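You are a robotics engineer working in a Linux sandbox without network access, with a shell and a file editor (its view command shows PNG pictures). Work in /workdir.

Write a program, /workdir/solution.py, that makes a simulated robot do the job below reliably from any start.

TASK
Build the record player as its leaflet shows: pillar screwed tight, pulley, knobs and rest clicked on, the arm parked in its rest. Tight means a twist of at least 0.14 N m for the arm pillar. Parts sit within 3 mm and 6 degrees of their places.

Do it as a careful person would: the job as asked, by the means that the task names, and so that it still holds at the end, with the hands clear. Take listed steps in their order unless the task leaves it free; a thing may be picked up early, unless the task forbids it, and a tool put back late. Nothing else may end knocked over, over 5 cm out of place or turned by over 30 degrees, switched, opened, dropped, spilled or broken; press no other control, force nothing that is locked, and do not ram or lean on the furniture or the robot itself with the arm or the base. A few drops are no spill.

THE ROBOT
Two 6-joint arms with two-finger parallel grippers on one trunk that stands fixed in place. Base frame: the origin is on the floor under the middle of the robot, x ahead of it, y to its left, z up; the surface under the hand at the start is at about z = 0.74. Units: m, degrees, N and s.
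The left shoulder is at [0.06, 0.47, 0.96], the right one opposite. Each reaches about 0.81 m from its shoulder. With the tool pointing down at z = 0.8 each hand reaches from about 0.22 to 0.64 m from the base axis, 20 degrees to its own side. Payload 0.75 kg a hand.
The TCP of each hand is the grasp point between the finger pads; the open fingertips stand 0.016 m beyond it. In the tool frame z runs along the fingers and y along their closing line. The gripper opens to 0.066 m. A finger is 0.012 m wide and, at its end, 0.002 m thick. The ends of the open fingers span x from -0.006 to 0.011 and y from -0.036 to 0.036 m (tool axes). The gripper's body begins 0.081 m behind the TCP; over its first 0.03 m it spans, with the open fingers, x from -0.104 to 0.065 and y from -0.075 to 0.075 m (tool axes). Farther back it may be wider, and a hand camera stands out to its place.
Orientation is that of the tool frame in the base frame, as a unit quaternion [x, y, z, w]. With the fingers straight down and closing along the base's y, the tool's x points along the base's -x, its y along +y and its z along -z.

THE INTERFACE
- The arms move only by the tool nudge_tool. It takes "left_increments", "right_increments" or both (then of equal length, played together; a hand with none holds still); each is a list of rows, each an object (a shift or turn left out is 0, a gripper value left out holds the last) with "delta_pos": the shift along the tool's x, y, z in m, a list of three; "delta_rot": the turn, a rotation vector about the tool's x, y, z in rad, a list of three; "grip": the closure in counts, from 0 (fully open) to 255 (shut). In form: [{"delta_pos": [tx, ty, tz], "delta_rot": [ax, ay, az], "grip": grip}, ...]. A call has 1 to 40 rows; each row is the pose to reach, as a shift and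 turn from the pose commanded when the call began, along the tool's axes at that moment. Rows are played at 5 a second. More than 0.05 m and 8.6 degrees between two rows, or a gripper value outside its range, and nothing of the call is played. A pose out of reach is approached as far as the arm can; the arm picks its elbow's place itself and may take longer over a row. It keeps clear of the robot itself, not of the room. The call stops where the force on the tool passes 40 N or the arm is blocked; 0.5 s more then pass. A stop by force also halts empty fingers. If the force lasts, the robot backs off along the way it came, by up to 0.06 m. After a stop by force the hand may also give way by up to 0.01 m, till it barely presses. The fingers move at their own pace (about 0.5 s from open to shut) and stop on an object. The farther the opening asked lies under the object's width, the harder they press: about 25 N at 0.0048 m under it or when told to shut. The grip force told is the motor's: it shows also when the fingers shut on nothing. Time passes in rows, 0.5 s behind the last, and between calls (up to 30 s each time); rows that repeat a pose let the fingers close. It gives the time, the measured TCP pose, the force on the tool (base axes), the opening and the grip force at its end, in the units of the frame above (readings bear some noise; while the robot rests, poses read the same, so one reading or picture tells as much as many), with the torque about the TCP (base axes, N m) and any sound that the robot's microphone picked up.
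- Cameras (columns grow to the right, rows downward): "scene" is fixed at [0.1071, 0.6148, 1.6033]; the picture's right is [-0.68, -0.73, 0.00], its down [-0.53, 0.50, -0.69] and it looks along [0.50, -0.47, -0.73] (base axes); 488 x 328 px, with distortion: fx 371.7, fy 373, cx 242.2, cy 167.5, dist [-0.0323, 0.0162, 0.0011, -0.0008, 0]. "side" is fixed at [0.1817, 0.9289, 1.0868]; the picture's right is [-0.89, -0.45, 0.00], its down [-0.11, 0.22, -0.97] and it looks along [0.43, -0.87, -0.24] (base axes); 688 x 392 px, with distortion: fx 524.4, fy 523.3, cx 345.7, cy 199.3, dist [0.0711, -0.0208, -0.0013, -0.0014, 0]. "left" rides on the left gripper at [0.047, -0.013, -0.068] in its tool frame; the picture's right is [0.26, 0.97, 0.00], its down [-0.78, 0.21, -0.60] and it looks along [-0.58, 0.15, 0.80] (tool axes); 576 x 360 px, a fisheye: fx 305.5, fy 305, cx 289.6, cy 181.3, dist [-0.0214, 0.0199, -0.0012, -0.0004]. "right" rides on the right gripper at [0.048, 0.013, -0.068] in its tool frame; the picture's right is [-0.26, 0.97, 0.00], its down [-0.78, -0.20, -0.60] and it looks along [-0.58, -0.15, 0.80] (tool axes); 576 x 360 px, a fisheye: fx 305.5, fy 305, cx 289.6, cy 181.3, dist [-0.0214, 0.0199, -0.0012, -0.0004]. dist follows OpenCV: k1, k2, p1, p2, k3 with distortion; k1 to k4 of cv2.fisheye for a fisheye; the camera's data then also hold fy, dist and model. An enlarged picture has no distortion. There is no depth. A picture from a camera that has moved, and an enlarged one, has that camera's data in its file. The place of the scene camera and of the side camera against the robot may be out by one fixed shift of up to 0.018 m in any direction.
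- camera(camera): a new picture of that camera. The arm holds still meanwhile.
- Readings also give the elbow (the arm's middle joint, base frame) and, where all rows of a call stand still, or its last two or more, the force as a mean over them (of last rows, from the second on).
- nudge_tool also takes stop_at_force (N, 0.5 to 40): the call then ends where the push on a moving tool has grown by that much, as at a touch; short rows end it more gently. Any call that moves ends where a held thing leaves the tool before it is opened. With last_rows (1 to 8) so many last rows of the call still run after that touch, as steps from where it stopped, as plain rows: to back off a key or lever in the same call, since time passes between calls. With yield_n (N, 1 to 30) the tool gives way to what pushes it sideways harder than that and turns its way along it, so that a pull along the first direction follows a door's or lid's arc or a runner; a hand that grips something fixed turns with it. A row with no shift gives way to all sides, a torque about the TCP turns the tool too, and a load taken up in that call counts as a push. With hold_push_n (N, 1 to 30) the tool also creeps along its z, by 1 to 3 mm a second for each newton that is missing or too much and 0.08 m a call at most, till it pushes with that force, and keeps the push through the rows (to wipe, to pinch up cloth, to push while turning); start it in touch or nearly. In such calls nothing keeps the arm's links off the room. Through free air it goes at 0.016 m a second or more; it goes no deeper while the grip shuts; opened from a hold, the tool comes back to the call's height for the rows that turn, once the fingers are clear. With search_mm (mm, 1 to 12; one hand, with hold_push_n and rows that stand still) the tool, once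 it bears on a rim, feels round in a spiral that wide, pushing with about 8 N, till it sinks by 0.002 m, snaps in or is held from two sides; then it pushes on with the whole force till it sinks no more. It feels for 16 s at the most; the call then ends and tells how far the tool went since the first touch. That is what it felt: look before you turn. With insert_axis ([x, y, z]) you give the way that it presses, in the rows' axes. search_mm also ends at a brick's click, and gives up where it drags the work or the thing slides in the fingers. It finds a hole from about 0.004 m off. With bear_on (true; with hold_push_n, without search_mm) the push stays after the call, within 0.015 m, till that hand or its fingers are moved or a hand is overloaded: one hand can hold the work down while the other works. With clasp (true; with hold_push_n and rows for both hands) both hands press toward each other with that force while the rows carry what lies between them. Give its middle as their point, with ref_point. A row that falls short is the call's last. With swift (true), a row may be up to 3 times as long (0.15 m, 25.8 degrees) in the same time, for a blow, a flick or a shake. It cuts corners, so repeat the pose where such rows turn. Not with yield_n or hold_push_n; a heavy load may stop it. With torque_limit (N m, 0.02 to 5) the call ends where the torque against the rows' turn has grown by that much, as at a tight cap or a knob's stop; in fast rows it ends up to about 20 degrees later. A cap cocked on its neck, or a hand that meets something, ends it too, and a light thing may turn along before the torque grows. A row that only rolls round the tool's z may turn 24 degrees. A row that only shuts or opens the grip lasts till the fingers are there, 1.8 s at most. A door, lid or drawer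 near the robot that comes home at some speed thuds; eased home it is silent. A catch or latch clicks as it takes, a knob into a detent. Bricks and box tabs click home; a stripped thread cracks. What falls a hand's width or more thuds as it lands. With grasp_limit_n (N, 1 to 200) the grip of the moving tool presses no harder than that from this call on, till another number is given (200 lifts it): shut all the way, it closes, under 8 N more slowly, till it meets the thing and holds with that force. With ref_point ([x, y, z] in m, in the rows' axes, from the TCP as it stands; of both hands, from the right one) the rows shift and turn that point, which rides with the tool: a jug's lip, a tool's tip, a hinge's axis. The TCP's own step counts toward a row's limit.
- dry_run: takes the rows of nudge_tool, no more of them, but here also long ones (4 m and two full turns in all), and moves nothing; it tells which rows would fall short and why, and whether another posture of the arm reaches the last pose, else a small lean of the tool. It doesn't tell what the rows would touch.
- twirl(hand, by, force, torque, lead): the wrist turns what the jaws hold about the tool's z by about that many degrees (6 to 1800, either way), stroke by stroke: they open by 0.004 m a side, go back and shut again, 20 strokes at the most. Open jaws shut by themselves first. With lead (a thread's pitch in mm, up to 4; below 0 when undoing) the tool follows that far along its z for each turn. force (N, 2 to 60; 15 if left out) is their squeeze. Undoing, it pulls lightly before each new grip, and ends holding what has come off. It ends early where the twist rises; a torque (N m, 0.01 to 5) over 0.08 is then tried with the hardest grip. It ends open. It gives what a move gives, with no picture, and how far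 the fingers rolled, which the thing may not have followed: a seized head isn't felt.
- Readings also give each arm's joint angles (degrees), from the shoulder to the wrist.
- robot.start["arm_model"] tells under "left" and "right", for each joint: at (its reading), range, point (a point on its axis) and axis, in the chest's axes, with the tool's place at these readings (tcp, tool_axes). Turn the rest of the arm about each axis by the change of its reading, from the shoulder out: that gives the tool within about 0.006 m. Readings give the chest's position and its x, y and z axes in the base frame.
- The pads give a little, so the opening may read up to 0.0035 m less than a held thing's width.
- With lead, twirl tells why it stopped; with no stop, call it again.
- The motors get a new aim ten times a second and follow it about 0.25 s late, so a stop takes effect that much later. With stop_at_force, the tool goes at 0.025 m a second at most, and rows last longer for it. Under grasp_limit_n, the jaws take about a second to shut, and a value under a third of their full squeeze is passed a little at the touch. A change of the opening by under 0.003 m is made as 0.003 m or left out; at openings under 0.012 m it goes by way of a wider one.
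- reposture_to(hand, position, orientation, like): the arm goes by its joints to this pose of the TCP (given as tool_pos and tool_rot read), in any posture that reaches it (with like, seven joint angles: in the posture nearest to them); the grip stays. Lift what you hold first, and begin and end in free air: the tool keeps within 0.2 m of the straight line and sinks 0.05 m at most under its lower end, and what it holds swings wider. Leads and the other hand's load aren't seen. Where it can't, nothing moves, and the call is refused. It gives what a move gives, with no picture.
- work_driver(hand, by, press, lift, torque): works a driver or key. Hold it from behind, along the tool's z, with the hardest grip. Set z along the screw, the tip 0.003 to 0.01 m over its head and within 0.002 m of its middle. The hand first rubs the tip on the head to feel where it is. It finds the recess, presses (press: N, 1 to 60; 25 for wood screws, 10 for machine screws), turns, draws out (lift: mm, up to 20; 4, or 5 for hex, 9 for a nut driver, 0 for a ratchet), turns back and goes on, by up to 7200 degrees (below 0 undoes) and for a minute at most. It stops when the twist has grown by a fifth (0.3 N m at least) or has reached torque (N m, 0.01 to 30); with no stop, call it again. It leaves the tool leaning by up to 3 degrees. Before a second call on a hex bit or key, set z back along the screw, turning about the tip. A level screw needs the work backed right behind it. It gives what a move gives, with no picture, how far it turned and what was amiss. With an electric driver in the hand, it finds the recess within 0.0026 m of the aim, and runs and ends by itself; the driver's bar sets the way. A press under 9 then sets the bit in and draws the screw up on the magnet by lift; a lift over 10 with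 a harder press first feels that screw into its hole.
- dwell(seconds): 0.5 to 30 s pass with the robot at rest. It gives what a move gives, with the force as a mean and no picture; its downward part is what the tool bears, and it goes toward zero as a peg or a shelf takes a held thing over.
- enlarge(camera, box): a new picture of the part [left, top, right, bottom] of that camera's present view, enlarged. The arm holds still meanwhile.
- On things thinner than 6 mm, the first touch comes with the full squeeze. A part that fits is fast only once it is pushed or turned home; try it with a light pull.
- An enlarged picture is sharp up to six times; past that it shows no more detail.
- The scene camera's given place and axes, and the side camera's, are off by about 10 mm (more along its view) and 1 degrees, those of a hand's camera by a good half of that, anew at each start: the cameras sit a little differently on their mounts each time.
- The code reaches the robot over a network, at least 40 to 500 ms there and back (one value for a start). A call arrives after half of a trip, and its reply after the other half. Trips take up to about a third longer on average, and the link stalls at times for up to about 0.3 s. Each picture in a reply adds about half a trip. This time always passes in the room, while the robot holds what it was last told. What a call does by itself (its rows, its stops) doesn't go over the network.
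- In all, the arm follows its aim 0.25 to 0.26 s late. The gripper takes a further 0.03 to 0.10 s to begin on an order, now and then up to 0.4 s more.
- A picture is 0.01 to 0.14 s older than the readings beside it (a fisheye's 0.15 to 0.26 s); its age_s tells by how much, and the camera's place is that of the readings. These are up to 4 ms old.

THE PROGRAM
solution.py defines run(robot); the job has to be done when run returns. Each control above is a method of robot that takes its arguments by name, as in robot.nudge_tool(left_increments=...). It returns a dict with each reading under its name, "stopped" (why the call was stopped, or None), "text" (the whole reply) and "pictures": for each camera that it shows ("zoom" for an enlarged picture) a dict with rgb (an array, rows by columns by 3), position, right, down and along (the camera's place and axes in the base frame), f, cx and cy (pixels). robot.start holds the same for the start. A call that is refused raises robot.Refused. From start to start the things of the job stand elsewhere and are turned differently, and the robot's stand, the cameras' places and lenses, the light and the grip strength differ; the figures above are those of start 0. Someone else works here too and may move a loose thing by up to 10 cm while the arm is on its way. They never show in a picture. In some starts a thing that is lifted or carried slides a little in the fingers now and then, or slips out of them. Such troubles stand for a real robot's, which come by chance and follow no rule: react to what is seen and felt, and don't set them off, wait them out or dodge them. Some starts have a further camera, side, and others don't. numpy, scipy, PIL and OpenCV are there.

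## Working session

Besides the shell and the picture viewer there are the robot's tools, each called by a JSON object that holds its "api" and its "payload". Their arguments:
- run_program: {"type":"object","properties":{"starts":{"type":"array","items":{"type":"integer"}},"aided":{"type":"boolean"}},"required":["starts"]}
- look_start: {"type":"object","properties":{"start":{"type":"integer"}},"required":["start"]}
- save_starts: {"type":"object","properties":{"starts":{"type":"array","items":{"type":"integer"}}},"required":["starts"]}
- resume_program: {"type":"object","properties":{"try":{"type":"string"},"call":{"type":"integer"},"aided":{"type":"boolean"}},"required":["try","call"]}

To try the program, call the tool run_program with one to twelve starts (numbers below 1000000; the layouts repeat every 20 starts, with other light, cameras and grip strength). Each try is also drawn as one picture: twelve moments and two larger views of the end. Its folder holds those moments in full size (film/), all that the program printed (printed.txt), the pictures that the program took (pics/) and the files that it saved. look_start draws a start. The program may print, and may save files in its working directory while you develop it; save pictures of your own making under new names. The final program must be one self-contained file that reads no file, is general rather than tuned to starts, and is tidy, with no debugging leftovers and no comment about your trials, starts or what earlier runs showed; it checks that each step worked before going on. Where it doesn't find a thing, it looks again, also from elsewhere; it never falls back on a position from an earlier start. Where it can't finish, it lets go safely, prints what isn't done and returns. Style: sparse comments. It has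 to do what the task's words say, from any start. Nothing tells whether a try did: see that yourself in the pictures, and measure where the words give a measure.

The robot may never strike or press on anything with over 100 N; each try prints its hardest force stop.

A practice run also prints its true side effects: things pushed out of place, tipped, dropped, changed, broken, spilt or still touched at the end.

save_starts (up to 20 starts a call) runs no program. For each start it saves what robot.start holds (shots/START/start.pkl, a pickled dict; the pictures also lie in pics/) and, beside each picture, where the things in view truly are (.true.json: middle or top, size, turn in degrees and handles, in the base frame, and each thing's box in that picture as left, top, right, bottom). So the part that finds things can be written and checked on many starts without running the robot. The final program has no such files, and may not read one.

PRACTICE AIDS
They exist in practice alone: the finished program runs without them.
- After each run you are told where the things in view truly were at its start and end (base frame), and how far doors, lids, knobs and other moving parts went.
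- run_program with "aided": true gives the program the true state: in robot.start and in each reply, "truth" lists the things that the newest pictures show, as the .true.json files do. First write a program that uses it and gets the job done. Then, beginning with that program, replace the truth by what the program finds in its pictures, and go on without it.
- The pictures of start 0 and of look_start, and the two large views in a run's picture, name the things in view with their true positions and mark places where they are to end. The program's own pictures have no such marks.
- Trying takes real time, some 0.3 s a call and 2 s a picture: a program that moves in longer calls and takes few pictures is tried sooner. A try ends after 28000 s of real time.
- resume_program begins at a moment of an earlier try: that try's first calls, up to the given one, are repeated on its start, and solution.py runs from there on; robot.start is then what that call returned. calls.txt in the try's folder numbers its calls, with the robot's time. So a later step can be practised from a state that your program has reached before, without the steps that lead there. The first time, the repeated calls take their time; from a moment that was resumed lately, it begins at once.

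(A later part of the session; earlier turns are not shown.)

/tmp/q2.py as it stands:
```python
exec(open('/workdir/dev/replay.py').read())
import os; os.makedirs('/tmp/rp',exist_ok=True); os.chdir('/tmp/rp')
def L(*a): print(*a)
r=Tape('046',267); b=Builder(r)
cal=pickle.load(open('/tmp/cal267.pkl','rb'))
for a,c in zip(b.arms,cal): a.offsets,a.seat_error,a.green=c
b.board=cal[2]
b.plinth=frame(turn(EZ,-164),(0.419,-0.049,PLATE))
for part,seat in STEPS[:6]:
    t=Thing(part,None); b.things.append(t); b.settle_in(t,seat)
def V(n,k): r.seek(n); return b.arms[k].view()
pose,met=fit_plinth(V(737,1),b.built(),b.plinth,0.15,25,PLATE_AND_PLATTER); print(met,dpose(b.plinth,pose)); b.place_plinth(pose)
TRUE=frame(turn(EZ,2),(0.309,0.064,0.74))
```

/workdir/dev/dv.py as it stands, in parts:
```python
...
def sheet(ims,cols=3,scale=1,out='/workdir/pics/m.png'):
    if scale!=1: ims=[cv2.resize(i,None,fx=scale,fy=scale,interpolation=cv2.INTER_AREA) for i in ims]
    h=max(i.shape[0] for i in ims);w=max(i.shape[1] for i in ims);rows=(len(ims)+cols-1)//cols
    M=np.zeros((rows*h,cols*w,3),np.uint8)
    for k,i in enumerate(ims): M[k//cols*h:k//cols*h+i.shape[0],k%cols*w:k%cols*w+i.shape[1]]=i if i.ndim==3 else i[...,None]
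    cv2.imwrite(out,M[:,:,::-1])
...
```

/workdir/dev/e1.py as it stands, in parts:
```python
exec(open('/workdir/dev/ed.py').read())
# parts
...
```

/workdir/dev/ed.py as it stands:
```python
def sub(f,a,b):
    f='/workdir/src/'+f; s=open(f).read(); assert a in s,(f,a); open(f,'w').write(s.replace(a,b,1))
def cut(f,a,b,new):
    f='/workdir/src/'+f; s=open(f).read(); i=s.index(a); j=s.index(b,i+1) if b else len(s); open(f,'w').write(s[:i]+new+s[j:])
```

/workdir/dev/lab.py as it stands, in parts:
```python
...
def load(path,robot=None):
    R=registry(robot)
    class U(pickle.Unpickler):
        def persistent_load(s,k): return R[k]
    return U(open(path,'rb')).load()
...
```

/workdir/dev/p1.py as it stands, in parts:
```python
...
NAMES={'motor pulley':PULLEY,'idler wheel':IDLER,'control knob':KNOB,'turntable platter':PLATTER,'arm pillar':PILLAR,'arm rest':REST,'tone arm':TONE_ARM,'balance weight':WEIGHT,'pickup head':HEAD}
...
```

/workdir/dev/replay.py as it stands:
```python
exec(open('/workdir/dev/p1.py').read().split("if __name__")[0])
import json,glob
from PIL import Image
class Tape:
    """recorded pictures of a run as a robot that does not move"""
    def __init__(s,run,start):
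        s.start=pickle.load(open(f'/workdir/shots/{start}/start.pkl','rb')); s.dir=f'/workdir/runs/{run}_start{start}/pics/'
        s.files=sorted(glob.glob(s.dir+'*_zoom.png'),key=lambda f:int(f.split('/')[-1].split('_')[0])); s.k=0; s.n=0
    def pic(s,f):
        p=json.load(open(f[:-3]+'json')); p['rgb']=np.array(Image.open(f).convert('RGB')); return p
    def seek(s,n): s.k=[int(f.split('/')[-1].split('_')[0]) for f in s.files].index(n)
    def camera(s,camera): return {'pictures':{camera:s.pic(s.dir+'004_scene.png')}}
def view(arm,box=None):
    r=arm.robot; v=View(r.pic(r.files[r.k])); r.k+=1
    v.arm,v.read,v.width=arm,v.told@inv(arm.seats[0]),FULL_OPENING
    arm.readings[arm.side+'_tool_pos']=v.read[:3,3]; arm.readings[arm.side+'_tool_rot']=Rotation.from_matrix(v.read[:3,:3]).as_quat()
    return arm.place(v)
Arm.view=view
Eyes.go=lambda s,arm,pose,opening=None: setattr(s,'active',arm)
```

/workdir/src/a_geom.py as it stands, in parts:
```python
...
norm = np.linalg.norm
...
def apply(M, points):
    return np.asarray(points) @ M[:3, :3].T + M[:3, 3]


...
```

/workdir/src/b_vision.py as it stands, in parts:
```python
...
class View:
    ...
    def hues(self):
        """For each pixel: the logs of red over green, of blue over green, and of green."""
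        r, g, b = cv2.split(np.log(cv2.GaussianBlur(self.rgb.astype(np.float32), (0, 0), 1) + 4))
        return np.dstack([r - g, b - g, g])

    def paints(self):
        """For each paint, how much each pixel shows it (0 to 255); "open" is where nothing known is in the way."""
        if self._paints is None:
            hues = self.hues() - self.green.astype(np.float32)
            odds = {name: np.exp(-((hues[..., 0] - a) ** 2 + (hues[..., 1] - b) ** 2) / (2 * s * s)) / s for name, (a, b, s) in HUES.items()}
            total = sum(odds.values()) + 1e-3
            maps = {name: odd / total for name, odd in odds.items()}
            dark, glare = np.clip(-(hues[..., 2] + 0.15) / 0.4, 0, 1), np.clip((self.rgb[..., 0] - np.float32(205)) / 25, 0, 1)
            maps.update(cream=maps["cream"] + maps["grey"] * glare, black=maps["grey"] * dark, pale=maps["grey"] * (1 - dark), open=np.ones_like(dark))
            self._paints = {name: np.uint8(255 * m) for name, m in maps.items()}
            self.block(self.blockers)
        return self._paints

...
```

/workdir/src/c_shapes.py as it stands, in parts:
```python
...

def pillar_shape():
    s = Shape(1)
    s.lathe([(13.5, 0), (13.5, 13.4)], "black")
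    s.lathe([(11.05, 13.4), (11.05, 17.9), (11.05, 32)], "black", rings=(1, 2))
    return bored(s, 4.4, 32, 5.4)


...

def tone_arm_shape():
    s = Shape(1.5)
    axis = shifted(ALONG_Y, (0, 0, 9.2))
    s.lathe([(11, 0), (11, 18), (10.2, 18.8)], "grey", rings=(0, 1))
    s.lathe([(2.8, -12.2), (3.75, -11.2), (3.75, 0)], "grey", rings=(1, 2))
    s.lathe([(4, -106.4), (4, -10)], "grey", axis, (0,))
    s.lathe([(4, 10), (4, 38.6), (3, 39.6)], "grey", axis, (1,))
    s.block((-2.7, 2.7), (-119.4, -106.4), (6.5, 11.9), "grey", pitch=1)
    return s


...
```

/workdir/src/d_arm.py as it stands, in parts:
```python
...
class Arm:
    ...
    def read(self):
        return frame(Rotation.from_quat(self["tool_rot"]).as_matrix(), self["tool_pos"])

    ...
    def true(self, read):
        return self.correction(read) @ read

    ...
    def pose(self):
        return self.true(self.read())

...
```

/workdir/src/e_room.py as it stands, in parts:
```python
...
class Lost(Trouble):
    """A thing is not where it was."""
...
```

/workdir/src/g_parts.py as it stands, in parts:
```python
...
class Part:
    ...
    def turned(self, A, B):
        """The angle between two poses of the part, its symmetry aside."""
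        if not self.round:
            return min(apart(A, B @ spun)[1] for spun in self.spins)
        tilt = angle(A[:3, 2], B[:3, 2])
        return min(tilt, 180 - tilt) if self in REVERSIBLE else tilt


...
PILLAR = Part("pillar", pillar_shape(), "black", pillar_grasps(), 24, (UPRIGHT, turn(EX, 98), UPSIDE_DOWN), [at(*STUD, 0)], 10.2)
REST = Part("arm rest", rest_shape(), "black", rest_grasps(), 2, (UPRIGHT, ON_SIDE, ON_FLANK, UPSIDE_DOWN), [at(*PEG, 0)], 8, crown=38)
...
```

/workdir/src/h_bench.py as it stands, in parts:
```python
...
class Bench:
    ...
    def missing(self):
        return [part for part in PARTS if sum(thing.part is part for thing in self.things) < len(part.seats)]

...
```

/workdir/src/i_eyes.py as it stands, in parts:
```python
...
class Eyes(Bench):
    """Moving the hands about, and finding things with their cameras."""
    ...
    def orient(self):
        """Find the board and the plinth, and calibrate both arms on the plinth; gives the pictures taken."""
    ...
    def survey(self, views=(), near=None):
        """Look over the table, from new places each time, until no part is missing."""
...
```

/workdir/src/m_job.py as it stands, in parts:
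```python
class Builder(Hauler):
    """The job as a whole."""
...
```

View /workdir/pics/m.png

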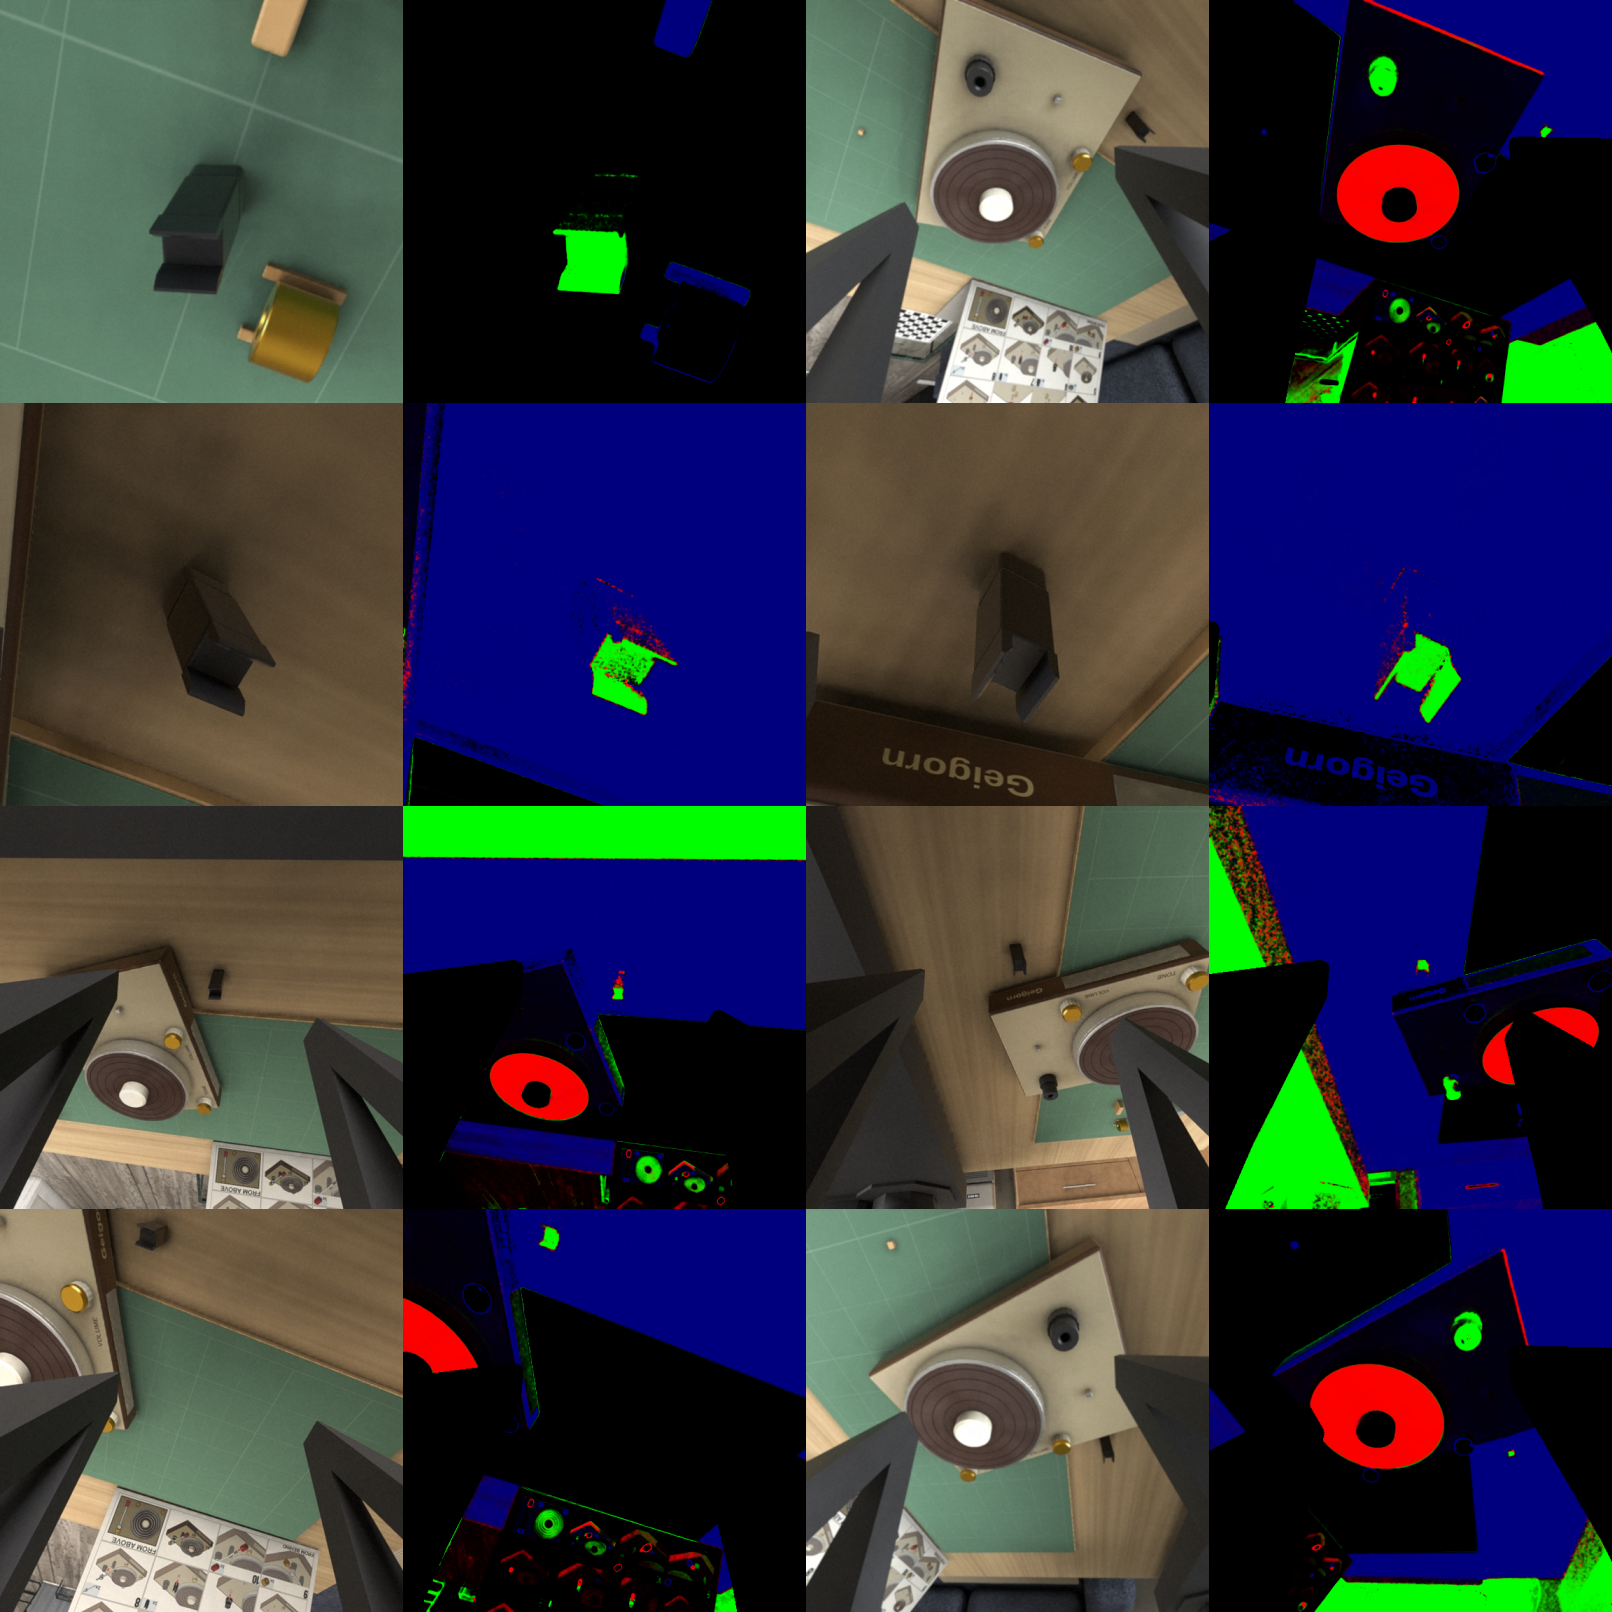

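```bash
cd /workdir && grep -n "def plinth_shape" -A22 src/c_shapes.py; grep -n "def view" -A16 src/d_arm.py; grep -n "def zoom" -A10 src/d_arm.py; grep -n "black" src/*.py | cut -c1-150; cat > /tmp/q4.py <<'E'
exec(open('/tmp/q2.py').read())
ims=[]
for n,k in ((611,1),(613,1),(737,1),(740,0),(742,0),(748,0),(750,0),(760,1)):
    v=V(n,k); m=v.paints(); g=v.hues()[...,2]
    K=int(0.16*v.focal[0])|1
    d=cv2.morphologyEx(g,cv2.MORPH_CLOSE,np.ones((K,K)))-g
    gr=(m['green'].astype(float)+m['wood']+m['brown'])/255
    print(n,v.focal,K,v.rgb.shape)
    ims+=[v.rgb,np.uint8(np.dstack([255*np.clip(gr*np.clip((d-0.45)/0.2,0,1),0,1),m['black'],255*np.clip(gr*np.clip((d-0.65)/0.2,0,1),0,1)]))]
sheet(ims,4,0.7)
E
python /tmp/q4.py
```

```text
16:def plinth_shape():
17-    s = Shape(0.9).add(rim(122, 92, 2.7), np.eye(4))
18-
19-    def pin(place, r, foot, top, chamfer):
20-        s.lathe([(r, foot), (r, top - chamfer), (r - chamfer, top)], "pale", at(*place))
21-
22-    s.block((-125, 125), (-95, 95), (-39, -1.5), "brown", edges=False)
23-    s.block((-122, 122), (-92, 92), (-1.5, 0), "cream", edges=False)
24-    s.lathe([(4.9, 0), (4.9, 1.9)], "black", at(*MOTOR))
25-    s.lathe([(6, 0), (6, 1.9)], "pale", at(*IDLER_PIN))
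26-    s.lathe([(8.2, 0), (8.2, 3.45), (8.2, 16.3)], "brass", at(*BEARING))
27-    s.ring(6.3, 16.3, at(*BEARING))
28-    pin(MOTOR, 2, 1.9, 12.3, 0.7)
29-    pin(IDLER_PIN, 3, 1.9, 16.3, 0.8)
30-    for shaft in KNOB_SHAFTS:
31-        pin(shaft, 3, 0, 10.6, 0.8)
32-    pin(STUD, 4, 0, 10.2, 1)
33-    s.block((-2.55, 2.55), (-2.55, 2.55), (0, 8), "pale", at(*PEG))
34-    return s
35-
36-
37-def board_shape():
38-    """The green board with its holders: a block, a bar, a peg and two rails."""
218:    def view(self, box=None):
219-        if box is None:
220-            picture = self.robot.camera(camera=self.side)["pictures"][self.side]
221-        else:
222-            picture = self.robot.enlarge(camera=self.side, box=[int(round(b)) for b in box])["pictures"]["zoom"]
223-        view = View(picture)
224-        view.arm, view.read, view.width = self, self.read(), float(self["width"])
225-        self.seats.append(inv(view.read) @ view.told)
226-        return self.place(view)
227-
228-    def place(self, view):
229-        """Give a picture of this hand its true pose, and the fingers as things in the way."""
230-        view.pose = step(self.correction(view.read) @ view.told, self.seat_error)
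231-        view.tool = view.pose @ inv(self.mount)
232-        view.blockers, view.green, view._paints = [], self.green, None
233-        view.block([(solid, view.tool, 0.5 * MM) for solid in finger_solids(view.width if self.load is None else self.pinch)])
234-        return view
245:    def zoom(self, point, radius):
246-        """An enlarged picture of what lies within a radius of a point."""
247-        X = apply(inv(self.pose @ self.mount), point)
248-        size = np.array(self.lens.rgb.shape[1::-1])
249-        half = np.clip(self.lens.focal[0] * np.arctan2(radius, norm(X)), size[0] / 12, size[1] / 2 - 1)
250-        middle = np.clip(self.lens.pixel(X), half, size - half)
251-        return self.view([*(middle - half), *(middle + half)])
src/b_vision.py:71:            maps.update(cream=maps["cream"] + maps["grey"] * glare, black=maps["grey"] * dark, pale=maps["grey"] * (1 - dark), open
src/c_shapes.py:24:    s.lathe([(4.9, 0), (4.9, 1.9)], "black", at(*MOTOR))
src/c_shapes.py:90:    s.lathe([(13.5, 0), (13.5, 13.4)], "black")
src/c_shapes.py:91:    s.lathe([(11.05, 13.4), (11.05, 17.9), (11.05, 32)], "black", rings=(1, 2))
src/c_shapes.py:97:    s.block((-6.75, 6.75), (-6.75, 6.75), (0, 8.9), "black")
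src/c_shapes.py:98:    s.block((-6.75, 6.75), (-6.75, 6.75), (8.9, 36.8), "black")
src/c_shapes.py:100:        s.block((side * 5.6, side * 6.9), (-7.2, 7.2), (36.8, 46), "black", edges=False)
src/g_parts.py:83:PILLAR = Part("pillar", pillar_shape(), "black", pillar_grasps(), 24, (UPRIGHT, turn(EX, 98), UPSIDE_DOWN), [at(*STUD, 0)], 10.2)
src/g_parts.py:84:REST = Part("arm rest", rest_shape(), "black", rest_grasps(), 2, (UPRIGHT, ON_SIDE, ON_FLANK, UPSIDE_DOWN), [at(*PEG, 0)], 8, crown=
src/i_eyes.py:183:        for paint in ("brown", "red", "brass", "black", "grey"):
src/i_eyes.py:203:                    doubtful += [thing] * int(merit < 0.72 or len(best) < 2 or paint in ("black", "grey"))
0.6564763754844349 [ 0.3 -6.2 -2. ] [ 0.6  1.1 -0.2]
611 [917. 917.] 147 (576, 576, 3)
613 [897.2 897.2] 143 (576, 576, 3)
737 [394. 394.] 63 (576, 576, 3)
740 [909.2 909.2] 145 (576, 576, 3)
742 [897.2 897.2] 143 (576, 576, 3)
748 [394. 394.] 63 (576, 576, 3)
750 [394. 394.] 63 (576, 576, 3)
760 [394. 394.] 63 (576, 576, 3)
```

View /workdir/pics/m.png

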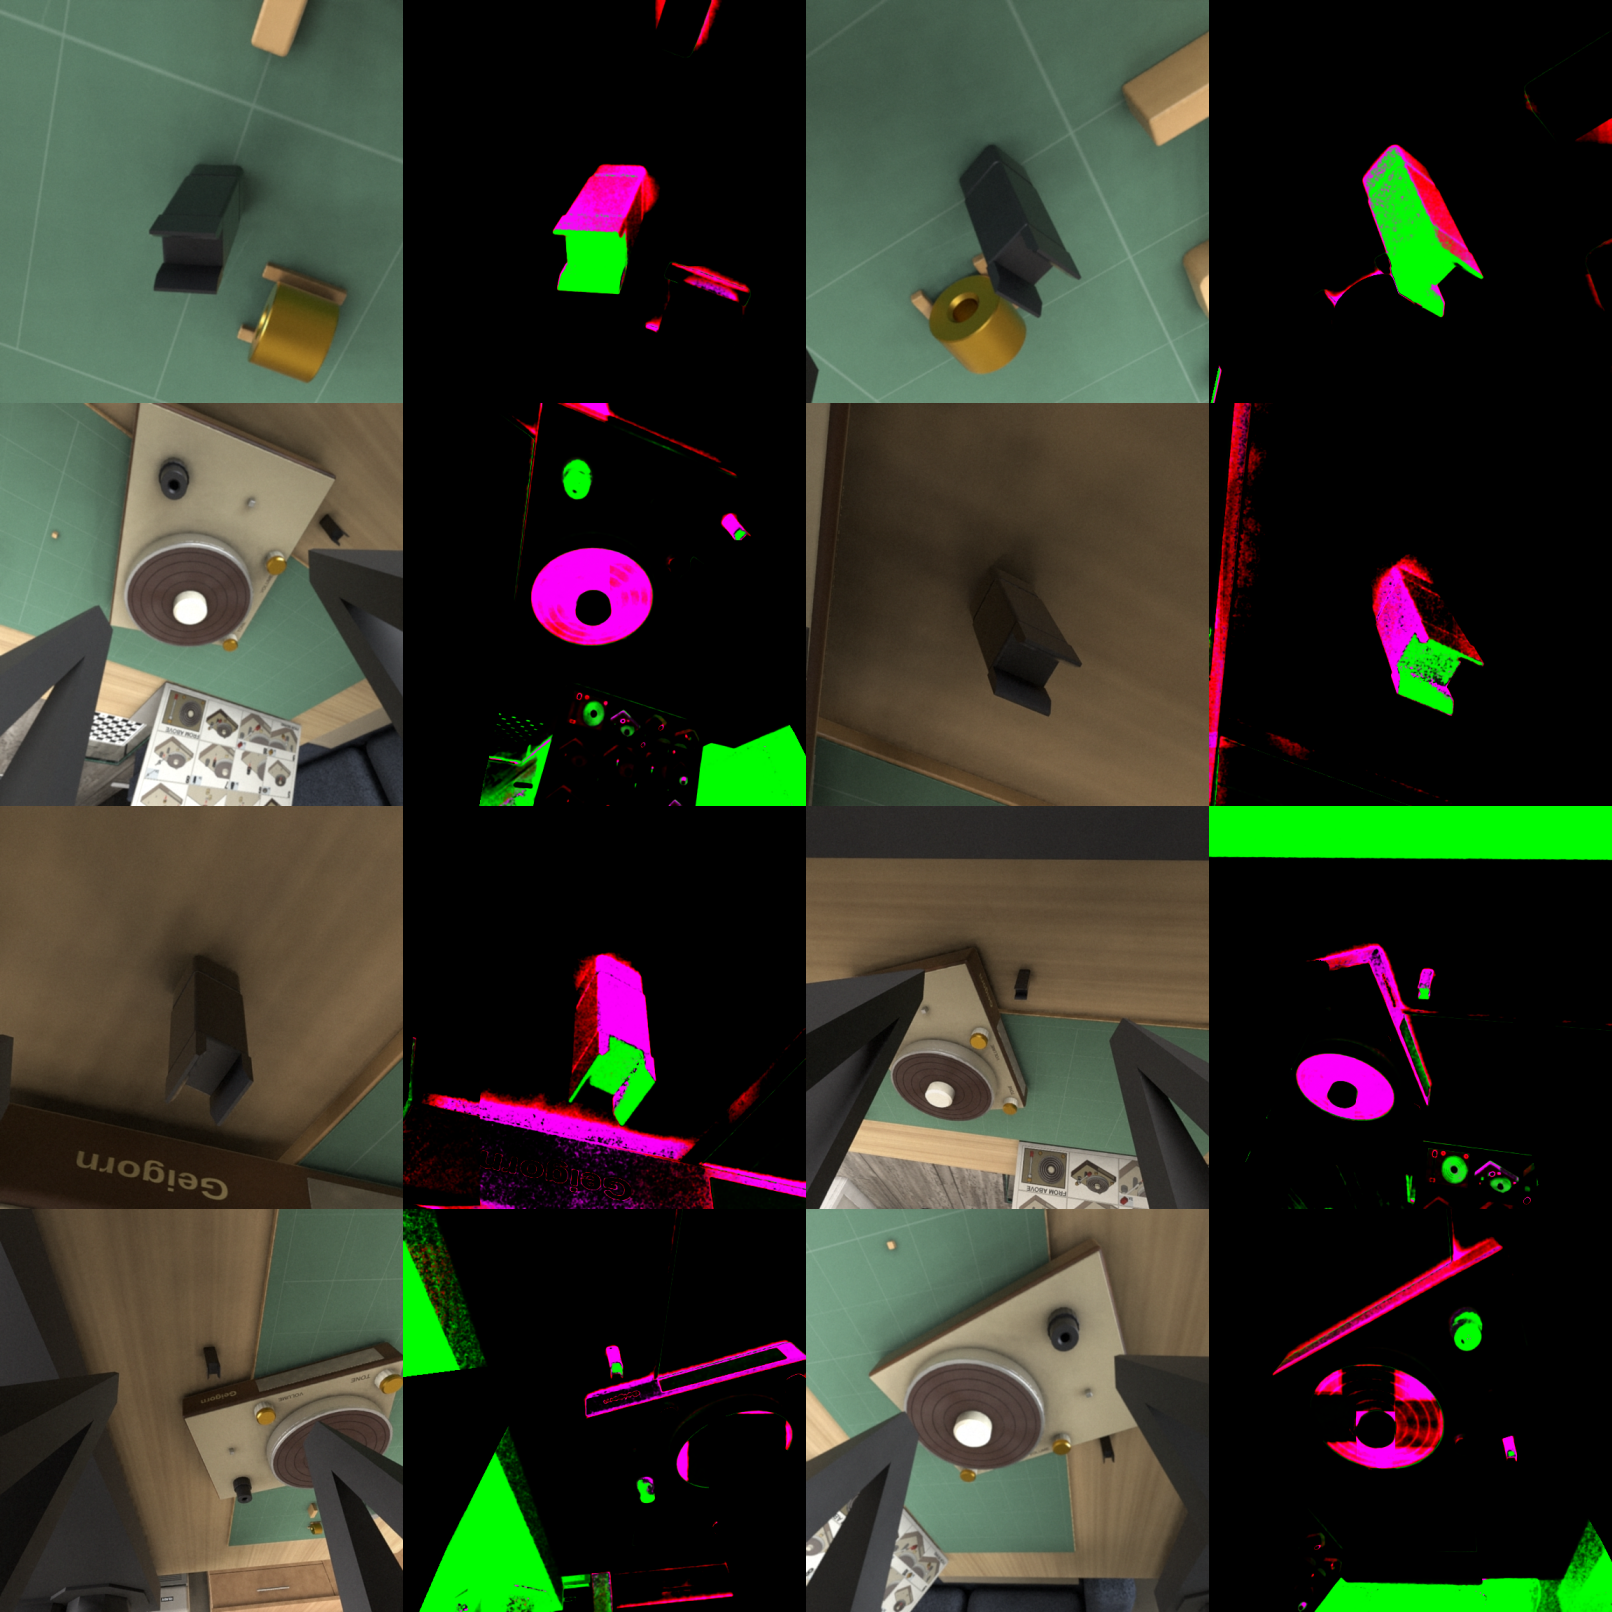

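{"api": "save_starts", "payload": {"starts": [254,255,256,258,273,260,261,262,263,264,265,269,270,279]}}

```text
shots/254: start.pkl, pics/000_scene.true.json, pics/000_right.true.json, pics/000_left.true.json, pics/000_side.true.json
shots/255: start.pkl, pics/000_scene.true.json, pics/000_right.true.json, pics/000_left.true.json, pics/000_side.true.json
shots/256: start.pkl, pics/000_scene.true.json, pics/000_right.true.json, pics/000_left.true.json, pics/000_side.true.json
shots/258: start.pkl, pics/000_scene.true.json, pics/000_right.true.json, pics/000_left.true.json, pics/000_side.true.json
shots/273: start.pkl, pics/000_scene.true.json, pics/000_right.true.json, pics/000_left.true.json, pics/000_side.true.json
shots/260: start.pkl, pics/000_scene.true.json, pics/000_right.true.json, pics/000_left.true.json, pics/000_side.true.json
shots/261: start.pkl, pics/000_scene.true.json, pics/000_right.true.json, pics/000_left.true.json, pics/000_side.true.json
shots/262: start.pkl, pics/000_scene.true.json, pics/000_right.true.json, pics/000_left.true.json, pics/000_side.true.json
shots/263: start.pkl, pics/000_scene.true.json, pics/000_right.true.json, pics/000_left.true.json, pics/000_side.true.json
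shots/264: start.pkl, pics/000_scene.true.json, pics/000_right.true.json, pics/000_left.true.json, pics/000_side.true.json
shots/265: start.pkl, pics/000_scene.true.json, pics/000_right.true.json, pics/000_left.true.json, pics/000_side.true.json
shots/269: start.pkl, pics/000_scene.true.json, pics/000_right.true.json, pics/000_left.true.json, pics/000_side.true.json
shots/270: start.pkl, pics/000_scene.true.json, pics/000_right.true.json, pics/000_left.true.json, pics/000_side.true.json
shots/279: start.pkl, pics/000_scene.true.json, pics/000_right.true.json, pics/000_left.true.json, pics/000_side.true.json
```

```bash
cd /workdir && cat > /tmp/e4.py <<'E'
exec(open('/workdir/dev/ed.py').read())
sub('b_vision.py','''            self._paints = {name: np.uint8(255 * m) for name, m in maps.items()}
''','''            # The sides of a glossy black part take the hue of the ground, but are far darker than it.
            dip = cv2.morphologyEx(hues[..., 2], cv2.MORPH_BLACKHAT, np.ones((int(0.16 * self.focal[0]) | 1,) * 2))
            maps["glossy"] = maps["black"] + (maps["green"] + maps["wood"]) * np.clip((dip - 0.45) / 0.2, 0, 1)
            self._paints = {name: np.uint8(255 * m) for name, m in maps.items()}
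''')
s=open('/workdir/src/c_shapes.py').read(); i=s.index('def pillar_shape'); j=s.index('def tone_arm_shape')
open('/workdir/src/c_shapes.py','w').write(s[:i]+s[i:j].replace('"black"','"glossy"')+s[j:])
E
python /tmp/e4.py; diff bak/0045/c_shapes.py src/c_shapes.py; grep -n "def bored" -A10 src/c_shapes.py
cat > /tmp/ab.py <<'E'
exec(open('/workdir/dev/replay.py').read())
import os; os.makedirs('/tmp/rp',exist_ok=True); os.chdir('/tmp/rp')
def L(*a): pass
def show(*a): return 0
def mode(new):
    for p in (PILLAR,REST):
        for s in p.shape.solids: s.paint='glossy' if new else 'black'
def truth_of(s,part):
    seen=[]
    for f in glob.glob(f'/workdir/shots/{s}/pics/*.true.json'):
        seen+=[t['centre'] for t in json.load(open(f))['things'] if NAMES.get(t['name']) is part]
    return np.array(seen[0]) if seen else np.full(3,np.nan)
rec0,loc0=Eyes.recognise,Eyes.locate
def recognise(self,views,refuted=()):
    miss=[p for p in self.missing() if p.paint=='black']
    if miss:
        out=[]
        for new in (1,0):
            mode(new); c=copy.copy(self); c.things=list(self.things)
            vs=[copy.copy(v) for v in views]
            def LL(*a):
                if a[0]=='black': out.append(' '.join('%s %.2f'%(n,s) for n,s,_ in a[1]))
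            globals()['L']=LL
            d=rec0(c,vs,refuted)
            out.append(['%s err %.0f'%(t.part.name,mm(norm(t.middle-truth_of(S,t.part)))) for t in c.things if t.part in miss])
        print(S,'survey NEW',out[0],out[1],'\n           OLD',out[2],out[3],flush=True)
        globals()['L']=lambda *a:None
        self.things[:]=c.things; return d
    return rec0(self,views,refuted)
def locate(self,arm,thing,wide=None,expected=True):
    if thing.part.paint=='black':
        k=arm.robot.k; out=[]
        for new in (1,0):
            mode(new); arm.robot.k=k; p0=thing.pose.copy(); sc=[]
            globals()['L']=lambda *a: sc.append(a[2]) if a[0]=='locate' else None
            try: loc0(self,arm,thing,wide,expected); ok=True
            except Lost: ok=False
            out.append((sc,ok,thing.pose.copy()))
            if new: thing.pose=p0
        print(S,'  locate',thing.part.name,'NEW',out[0][:2],'OLD',out[1][:2],'diff %.1f mm %.1f deg'%(mm(norm(apply(out[0][2],thing.part.middle)-apply(out[1][2],thing.part.middle))),thing.part.turned(out[0][2],out[1][2])),'err %.0f'%mm(norm(thing.middle-truth_of(S,thing.part))),flush=True)
        if not ok: raise Lost(thing)
    else: loc0(self,arm,thing,wide,expected)
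Eyes.recognise,Eyes.locate=recognise,locate
for S in map(int,sys.argv[2:]):
    mode(0); r=Tape(sys.argv[1],S); b=Builder(r)
    try: b.survey(b.orient())
    except Exception as e: print(S,'ERR',repr(e))
E
(OMP_NUM_THREADS=1 OPENBLAS_NUM_THREADS=1 timeout 560 python /tmp/ab.py 045 254 255 256 258 273 260 261 262 > /tmp/ab1.txt 2>&1 &
OMP_NUM_THREADS=1 OPENBLAS_NUM_THREADS=1 timeout 560 python /tmp/ab.py 046 263 264 265 267 269 270 277 279 > /tmp/ab2.txt 2>&1; wait); cat /tmp/ab1.txt /tmp/ab2.txt | cut -c1-230
```

```text
90,91c90,91
<     s.lathe([(13.5, 0), (13.5, 13.4)], "black")
<     s.lathe([(11.05, 13.4), (11.05, 17.9), (11.05, 32)], "black", rings=(1, 2))
---
>     s.lathe([(13.5, 0), (13.5, 13.4)], "glossy")
>     s.lathe([(11.05, 13.4), (11.05, 17.9), (11.05, 32)], "glossy", rings=(1, 2))
97,98c97,98
<     s.block((-6.75, 6.75), (-6.75, 6.75), (0, 8.9), "black")
<     s.block((-6.75, 6.75), (-6.75, 6.75), (8.9, 36.8), "black")
---
>     s.block((-6.75, 6.75), (-6.75, 6.75), (0, 8.9), "glossy")
>     s.block((-6.75, 6.75), (-6.75, 6.75), (8.9, 36.8), "glossy")
100c100
<         s.block((side * 5.6, side * 6.9), (-7.2, 7.2), (36.8, 46), "black", edges=False)
---
>         s.block((side * 5.6, side * 6.9), (-7.2, 7.2), (36.8, 46), "glossy", edges=False)
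52:def bored(s, r, height, top=None):
53-    s.ring(r, 0, facing=-1)
54-    s.ring(top or r, height, facing=1)
55-    return s
56-
57-
58-def pulley_shape():
59-    s = Shape(0.8)
60-    s.lathe([(6.5, 0), (6.92, 0.4), (6.92, 13.6), (6.5, 14)], "brass", rings=(1, 2))
61-    return bored(s, 3.02, 14)
62-
254 survey NEW rest 0.84 llar 0.80 llar 0.78 rest 0.76 rest 0.61 llar 0.54 rest 0.50 rest 0.47 rest 0.47 rest 0.47 llar 0.41 ['arm rest err 8', 'pillar err 9'] 
           OLD llar 0.78 rest 0.76 rest 0.76 llar 0.72 rest 0.60 llar 0.51 ['arm rest err 8', 'pillar err 9']
254   locate arm rest NEW (['0.86'], True) OLD (['0.80'], True) diff 0.0 mm 0.2 deg err 8
254   locate pillar NEW (['0.88'], True) OLD (['0.82'], True) diff 0.0 mm 0.0 deg err 9
255 survey NEW llar 0.83 rest 0.83 rest 0.63 llar 0.63 rest 0.57 llar 0.56 rest 0.50 llar 0.50 llar 0.46 rest 0.42 rest 0.41 ['pillar err 4', 'arm rest err 3'] 
           OLD rest 0.81 llar 0.79 rest 0.65 rest 0.57 llar 0.56 llar 0.56 rest 0.55 llar 0.50 rest 0.49 llar 0.46 ['arm rest err 3', 'pillar err 4']
255   locate arm rest NEW (['0.86'], True) OLD (['0.87'], True) diff 0.0 mm 0.0 deg err 4
255   locate pillar NEW (['0.86'], True) OLD (['0.82'], True) diff 0.0 mm 0.0 deg err 4
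256 survey NEW llar 0.84 rest 0.83 llar 0.80 rest 0.69 rest 0.65 llar 0.55 rest 0.49 rest 0.46 rest 0.46 rest 0.45 llar 0.45 llar 0.41 llar 0.40 ['pillar err 6', 'arm rest err 6'] 
           OLD rest 0.78 llar 0.70 rest 0.63 rest 0.62 llar 0.60 llar 0.50 rest 0.45 llar 0.42 llar 0.41 ['arm rest err 7', 'pillar err 8']
256   locate arm rest NEW (['0.85'], True) OLD (['0.81'], True) diff 0.0 mm 0.0 deg err 7
256   locate pillar NEW (['0.88'], True) OLD (['0.81'], True) diff 0.0 mm 0.0 deg err 8
258 survey NEW llar 0.77 llar 0.75 rest 0.73 llar 0.73 rest 0.71 llar 0.68 rest 0.60 rest 0.58 rest 0.56 llar 0.51 rest 0.50 rest 0.47 ['pillar err 16', 'arm rest err 12'] 
           OLD llar 0.75 rest 0.73 llar 0.73 llar 0.70 rest 0.65 llar 0.64 rest 0.59 rest 0.56 rest 0.55 rest 0.44 llar 0.44 ['pillar err 14', 'arm rest err 11']
258   locate pillar NEW (['0.83'], True) OLD (['0.80'], True) diff 0.0 mm 0.0 deg err 8
258   locate arm rest NEW (['0.00'], False) OLD (['0.00'], False) diff 0.0 mm 0.0 deg err 11
258 survey NEW rest 0.73 rest 0.71 rest 0.55 rest 0.51 rest 0.50 rest 0.45 ['arm rest err 1093'] 
           OLD rest 0.73 rest 0.65 rest 0.44 rest 0.43 rest 0.43 rest 0.41 ['arm rest err 1093']
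258   locate arm rest NEW (['0.00'], False) OLD (['0.00'], False) diff 0.0 mm 0.0 deg err 1093
258 survey NEW rest 0.73 rest 0.71 rest 0.55 rest 0.51 rest 0.50 rest 0.45 [] 
           OLD rest 0.73 rest 0.65 rest 0.44 rest 0.43 rest 0.43 rest 0.41 []
258 survey NEW rest 0.76 rest 0.73 rest 0.71 rest 0.51 rest 0.50 rest 0.45 ['arm rest err 55'] 
           OLD rest 0.73 rest 0.65 rest 0.65 rest 0.45 rest 0.43 ['arm rest err 11']
258   locate arm rest NEW (['0.00'], False) OLD (['0.00'], False) diff 0.0 mm 0.0 deg err 11
258 survey NEW rest 0.76 rest 0.73 rest 0.71 rest 0.51 rest 0.50 rest 0.45 ['arm rest err 55'] 
           OLD rest 0.73 rest 0.65 rest 0.65 rest 0.45 rest 0.43 ['arm rest err 56']
258   locate arm rest NEW (['0.83'], True) OLD (['0.80'], True) diff 0.0 mm 0.0 deg err 58
263 survey NEW rest 0.83 llar 0.79 llar 0.73 rest 0.65 rest 0.64 rest 0.64 llar 0.63 llar 0.55 rest 0.53 rest 0.52 rest 0.45 rest 0.45 llar 0.42 llar 0.41 llar 0.40 ['arm rest err 8', 'pillar err 8'] 
           OLD rest 0.78 llar 0.74 llar 0.73 rest 0.64 rest 0.64 rest 0.61 llar 0.52 rest 0.49 rest 0.44 llar 0.44 llar 0.42 ['arm rest err 8', 'pillar err 8']
263   locate arm rest NEW (['0.81'], True) OLD (['0.79'], True) diff 0.0 mm 0.0 deg err 8
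263   locate pillar NEW (['0.16'], False) OLD (['0.15'], False) diff 0.0 mm 0.0 deg err 8
263 survey NEW llar 0.79 llar 0.73 llar 0.42 llar 0.41 llar 0.40 ['pillar err 854'] 
           OLD llar 0.74 llar 0.73 llar 0.42 llar 0.41 ['pillar err 854']
263   locate pillar NEW (['0.59'], False) OLD (['0.59'], False) diff 0.0 mm 0.0 deg err 854
263 survey NEW llar 0.79 llar 0.73 llar 0.42 llar 0.41 llar 0.40 [] 
           OLD llar 0.74 llar 0.73 llar 0.42 llar 0.41 []
263 survey NEW llar 0.86 llar 0.79 llar 0.73 llar 0.43 llar 0.40 ['pillar err 48'] 
           OLD llar 0.78 llar 0.74 llar 0.73 llar 0.43 ['pillar err 48']
263   locate pillar NEW (['0.87'], True) OLD (['0.82'], True) diff 0.0 mm 0.0 deg err 47
264 survey NEW llar 0.84 rest 0.83 llar 0.83 rest 0.70 llar 0.67 rest 0.67 rest 0.64 rest 0.61 llar 0.56 llar 0.49 rest 0.46 rest 0.42 ['pillar err 7', 'arm rest err 6'] 
           OLD rest 0.80 llar 0.74 rest 0.70 llar 0.67 rest 0.60 llar 0.59 rest 0.54 llar 0.46 ['arm rest err 6', 'pillar err 7']
264   locate arm rest NEW (['0.00'], False) OLD (['0.00'], False) diff 0.0 mm 0.0 deg err 6
264   locate pillar NEW (['0.14'], False) OLD (['0.14'], False) diff 0.0 mm 0.0 deg err 7
264 survey NEW llar 0.84 rest 0.83 llar 0.83 rest 0.75 rest 0.70 llar 0.67 rest 0.67 rest 0.64 llar 0.62 rest 0.61 llar 0.56 llar 0.49 rest 0.45 llar 0.44 ['arm rest err 99', 'pillar err 90'] 
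           OLD rest 0.80 llar 0.74 rest 0.70 llar 0.67 rest 0.60 rest 0.60 llar 0.59 rest 0.54 llar 0.46 rest 0.44 llar 0.44 ['arm rest err 93']
264   locate arm rest NEW (['0.00'], False) OLD (['0.00'], False) diff 0.0 mm 0.0 deg err 93
264 survey NEW llar 0.84 rest 0.83 llar 0.83 rest 0.75 rest 0.70 llar 0.67 rest 0.67 rest 0.64 llar 0.62 rest 0.61 llar 0.56 llar 0.49 rest 0.45 llar 0.44 ['pillar err 90', 'arm rest err 818'] 
           OLD rest 0.80 llar 0.74 rest 0.70 llar 0.67 rest 0.60 rest 0.60 llar 0.59 rest 0.54 llar 0.46 rest 0.44 llar 0.44 ['arm rest err 818']
264   locate arm rest NEW (['0.00'], False) OLD (['0.00'], False) diff 0.0 mm 0.0 deg err 818
264 survey NEW llar 0.84 rest 0.83 llar 0.83 rest 0.75 rest 0.70 llar 0.67 rest 0.67 rest 0.64 llar 0.62 rest 0.61 llar 0.56 llar 0.49 rest 0.45 llar 0.44 ['pillar err 90'] 
           OLD rest 0.80 llar 0.74 rest 0.70 llar 0.67 rest 0.60 rest 0.60 llar 0.59 rest 0.54 llar 0.46 rest 0.44 llar 0.44 []
264 survey NEW llar 0.84 rest 0.83 llar 0.83 rest 0.75 rest 0.70 llar 0.67 rest 0.67 rest 0.64 llar 0.62 rest 0.61 llar 0.56 llar 0.49 rest 0.45 llar 0.44 ['pillar err 7', 'arm rest err 6'] 
           OLD rest 0.80 llar 0.74 rest 0.70 llar 0.67 rest 0.60 rest 0.60 llar 0.59 rest 0.54 llar 0.46 rest 0.44 llar 0.44 ['arm rest err 6', 'pillar err 7']
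264   locate arm rest NEW (['0.00'], False) OLD (['0.00'], False) diff 0.0 mm 0.0 deg err 6
264   locate pillar NEW (['0.00'], False) OLD (['0.00'], False) diff 0.0 mm 0.0 deg err 7
264 survey NEW llar 0.84 rest 0.83 llar 0.83 rest 0.75 rest 0.70 llar 0.67 rest 0.67 rest 0.64 llar 0.62 rest 0.61 llar 0.56 llar 0.49 rest 0.45 llar 0.44 ['pillar err 90', 'arm rest err 99'] 
           OLD rest 0.80 llar 0.74 rest 0.70 llar 0.67 rest 0.60 rest 0.60 llar 0.59 rest 0.54 llar 0.46 rest 0.44 llar 0.44 ['arm rest err 93']
264   locate arm rest NEW (['0.00'], False) OLD (['0.00'], False) diff 0.0 mm 0.0 deg err 93
264 survey NEW llar 0.84 rest 0.83 llar 0.83 rest 0.75 rest 0.70 llar 0.67 rest 0.67 rest 0.64 llar 0.62 rest 0.61 llar 0.56 llar 0.49 rest 0.45 llar 0.44 ['pillar err 90', 'arm rest err 818'] 
           OLD rest 0.80 llar 0.74 rest 0.70 llar 0.67 rest 0.60 rest 0.60 llar 0.59 rest 0.54 llar 0.46 rest 0.44 llar 0.44 ['arm rest err 818']
264   locate arm rest NEW (['0.00'], False) OLD (['0.00'], False) diff 0.0 mm 0.0 deg err 818
264 survey NEW llar 0.84 rest 0.83 llar 0.83 rest 0.75 rest 0.70 llar 0.67 rest 0.67 rest 0.64 llar 0.62 rest 0.61 llar 0.56 llar 0.49 rest 0.45 llar 0.44 ['pillar err 90'] 
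           OLD rest 0.80 llar 0.74 rest 0.70 llar 0.67 rest 0.60 rest 0.60 llar 0.59 rest 0.54 llar 0.46 rest 0.44 llar 0.44 []
264 survey NEW llar 0.84 rest 0.83 llar 0.83 rest 0.70 llar 0.67 rest 0.64 rest 0.61 llar 0.49 rest 0.49 llar 0.46 llar 0.42 rest 0.41 ['pillar err 7', 'arm rest err 6'] 
           OLD rest 0.80 llar 0.74 rest 0.70 llar 0.67 rest 0.60 llar 0.59 rest 0.54 rest 0.49 llar 0.46 llar 0.46 llar 0.42 rest 0.41 ['arm rest err 6', 'pillar err 7']
264   locate arm rest NEW (['0.00'], False) OLD (['0.00'], False) diff 0.0 mm 0.0 deg err 6
264   locate pillar NEW (['0.00'], False) OLD (['0.00'], False) diff 0.0 mm 0.0 deg err 7
264 survey NEW llar 0.84 rest 0.83 llar 0.83 rest 0.70 llar 0.67 rest 0.64 rest 0.61 llar 0.49 rest 0.49 llar 0.46 llar 0.42 rest 0.41 ['arm rest err 99'] 
           OLD rest 0.80 llar 0.74 rest 0.70 llar 0.67 rest 0.60 llar 0.59 rest 0.54 rest 0.49 llar 0.46 llar 0.46 llar 0.42 rest 0.41 ['arm rest err 93']
264   locate arm rest NEW (['0.00'], False) OLD (['0.00'], False) diff 0.0 mm 0.0 deg err 93
264 survey NEW llar 0.84 rest 0.83 llar 0.83 rest 0.70 llar 0.67 rest 0.64 rest 0.61 llar 0.49 rest 0.49 llar 0.46 llar 0.42 rest 0.41 ['arm rest err 818'] 
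           OLD rest 0.80 llar 0.74 rest 0.70 llar 0.67 rest 0.60 llar 0.59 rest 0.54 rest 0.49 llar 0.46 llar 0.46 llar 0.42 rest 0.41 ['arm rest err 818']
264   locate arm rest NEW (['0.00'], False) OLD (['0.00'], False) diff 0.0 mm 0.0 deg err 818
264 survey NEW llar 0.84 rest 0.83 llar 0.83 rest 0.70 llar 0.67 rest 0.64 rest 0.61 llar 0.49 rest 0.49 llar 0.46 llar 0.42 rest 0.41 [] 
           OLD rest 0.80 llar 0.74 rest 0.70 llar 0.67 rest 0.60 llar 0.59 rest 0.54 rest 0.49 llar 0.46 llar 0.46 llar 0.42 rest 0.41 []
264 survey NEW llar 0.84 rest 0.83 llar 0.83 rest 0.64 llar 0.64 rest 0.61 rest 0.55 llar 0.53 rest 0.52 llar 0.49 rest 0.49 llar 0.46 rest 0.41 ['pillar err 7', 'arm rest err 6'] 
           OLD rest 0.80 llar 0.74 llar 0.61 rest 0.60 llar 0.59 rest 0.55 rest 0.54 llar 0.52 rest 0.51 rest 0.49 llar 0.46 llar 0.46 rest 0.40 ['arm rest err 6', 'pillar err 266']
264   locate arm rest NEW (['0.00'], False) OLD (['0.00'], False) diff 0.0 mm 0.0 deg err 6
264   locate pillar NEW (['0.13'], False) OLD (['0.12'], False) diff 0.0 mm 0.0 deg err 266
```

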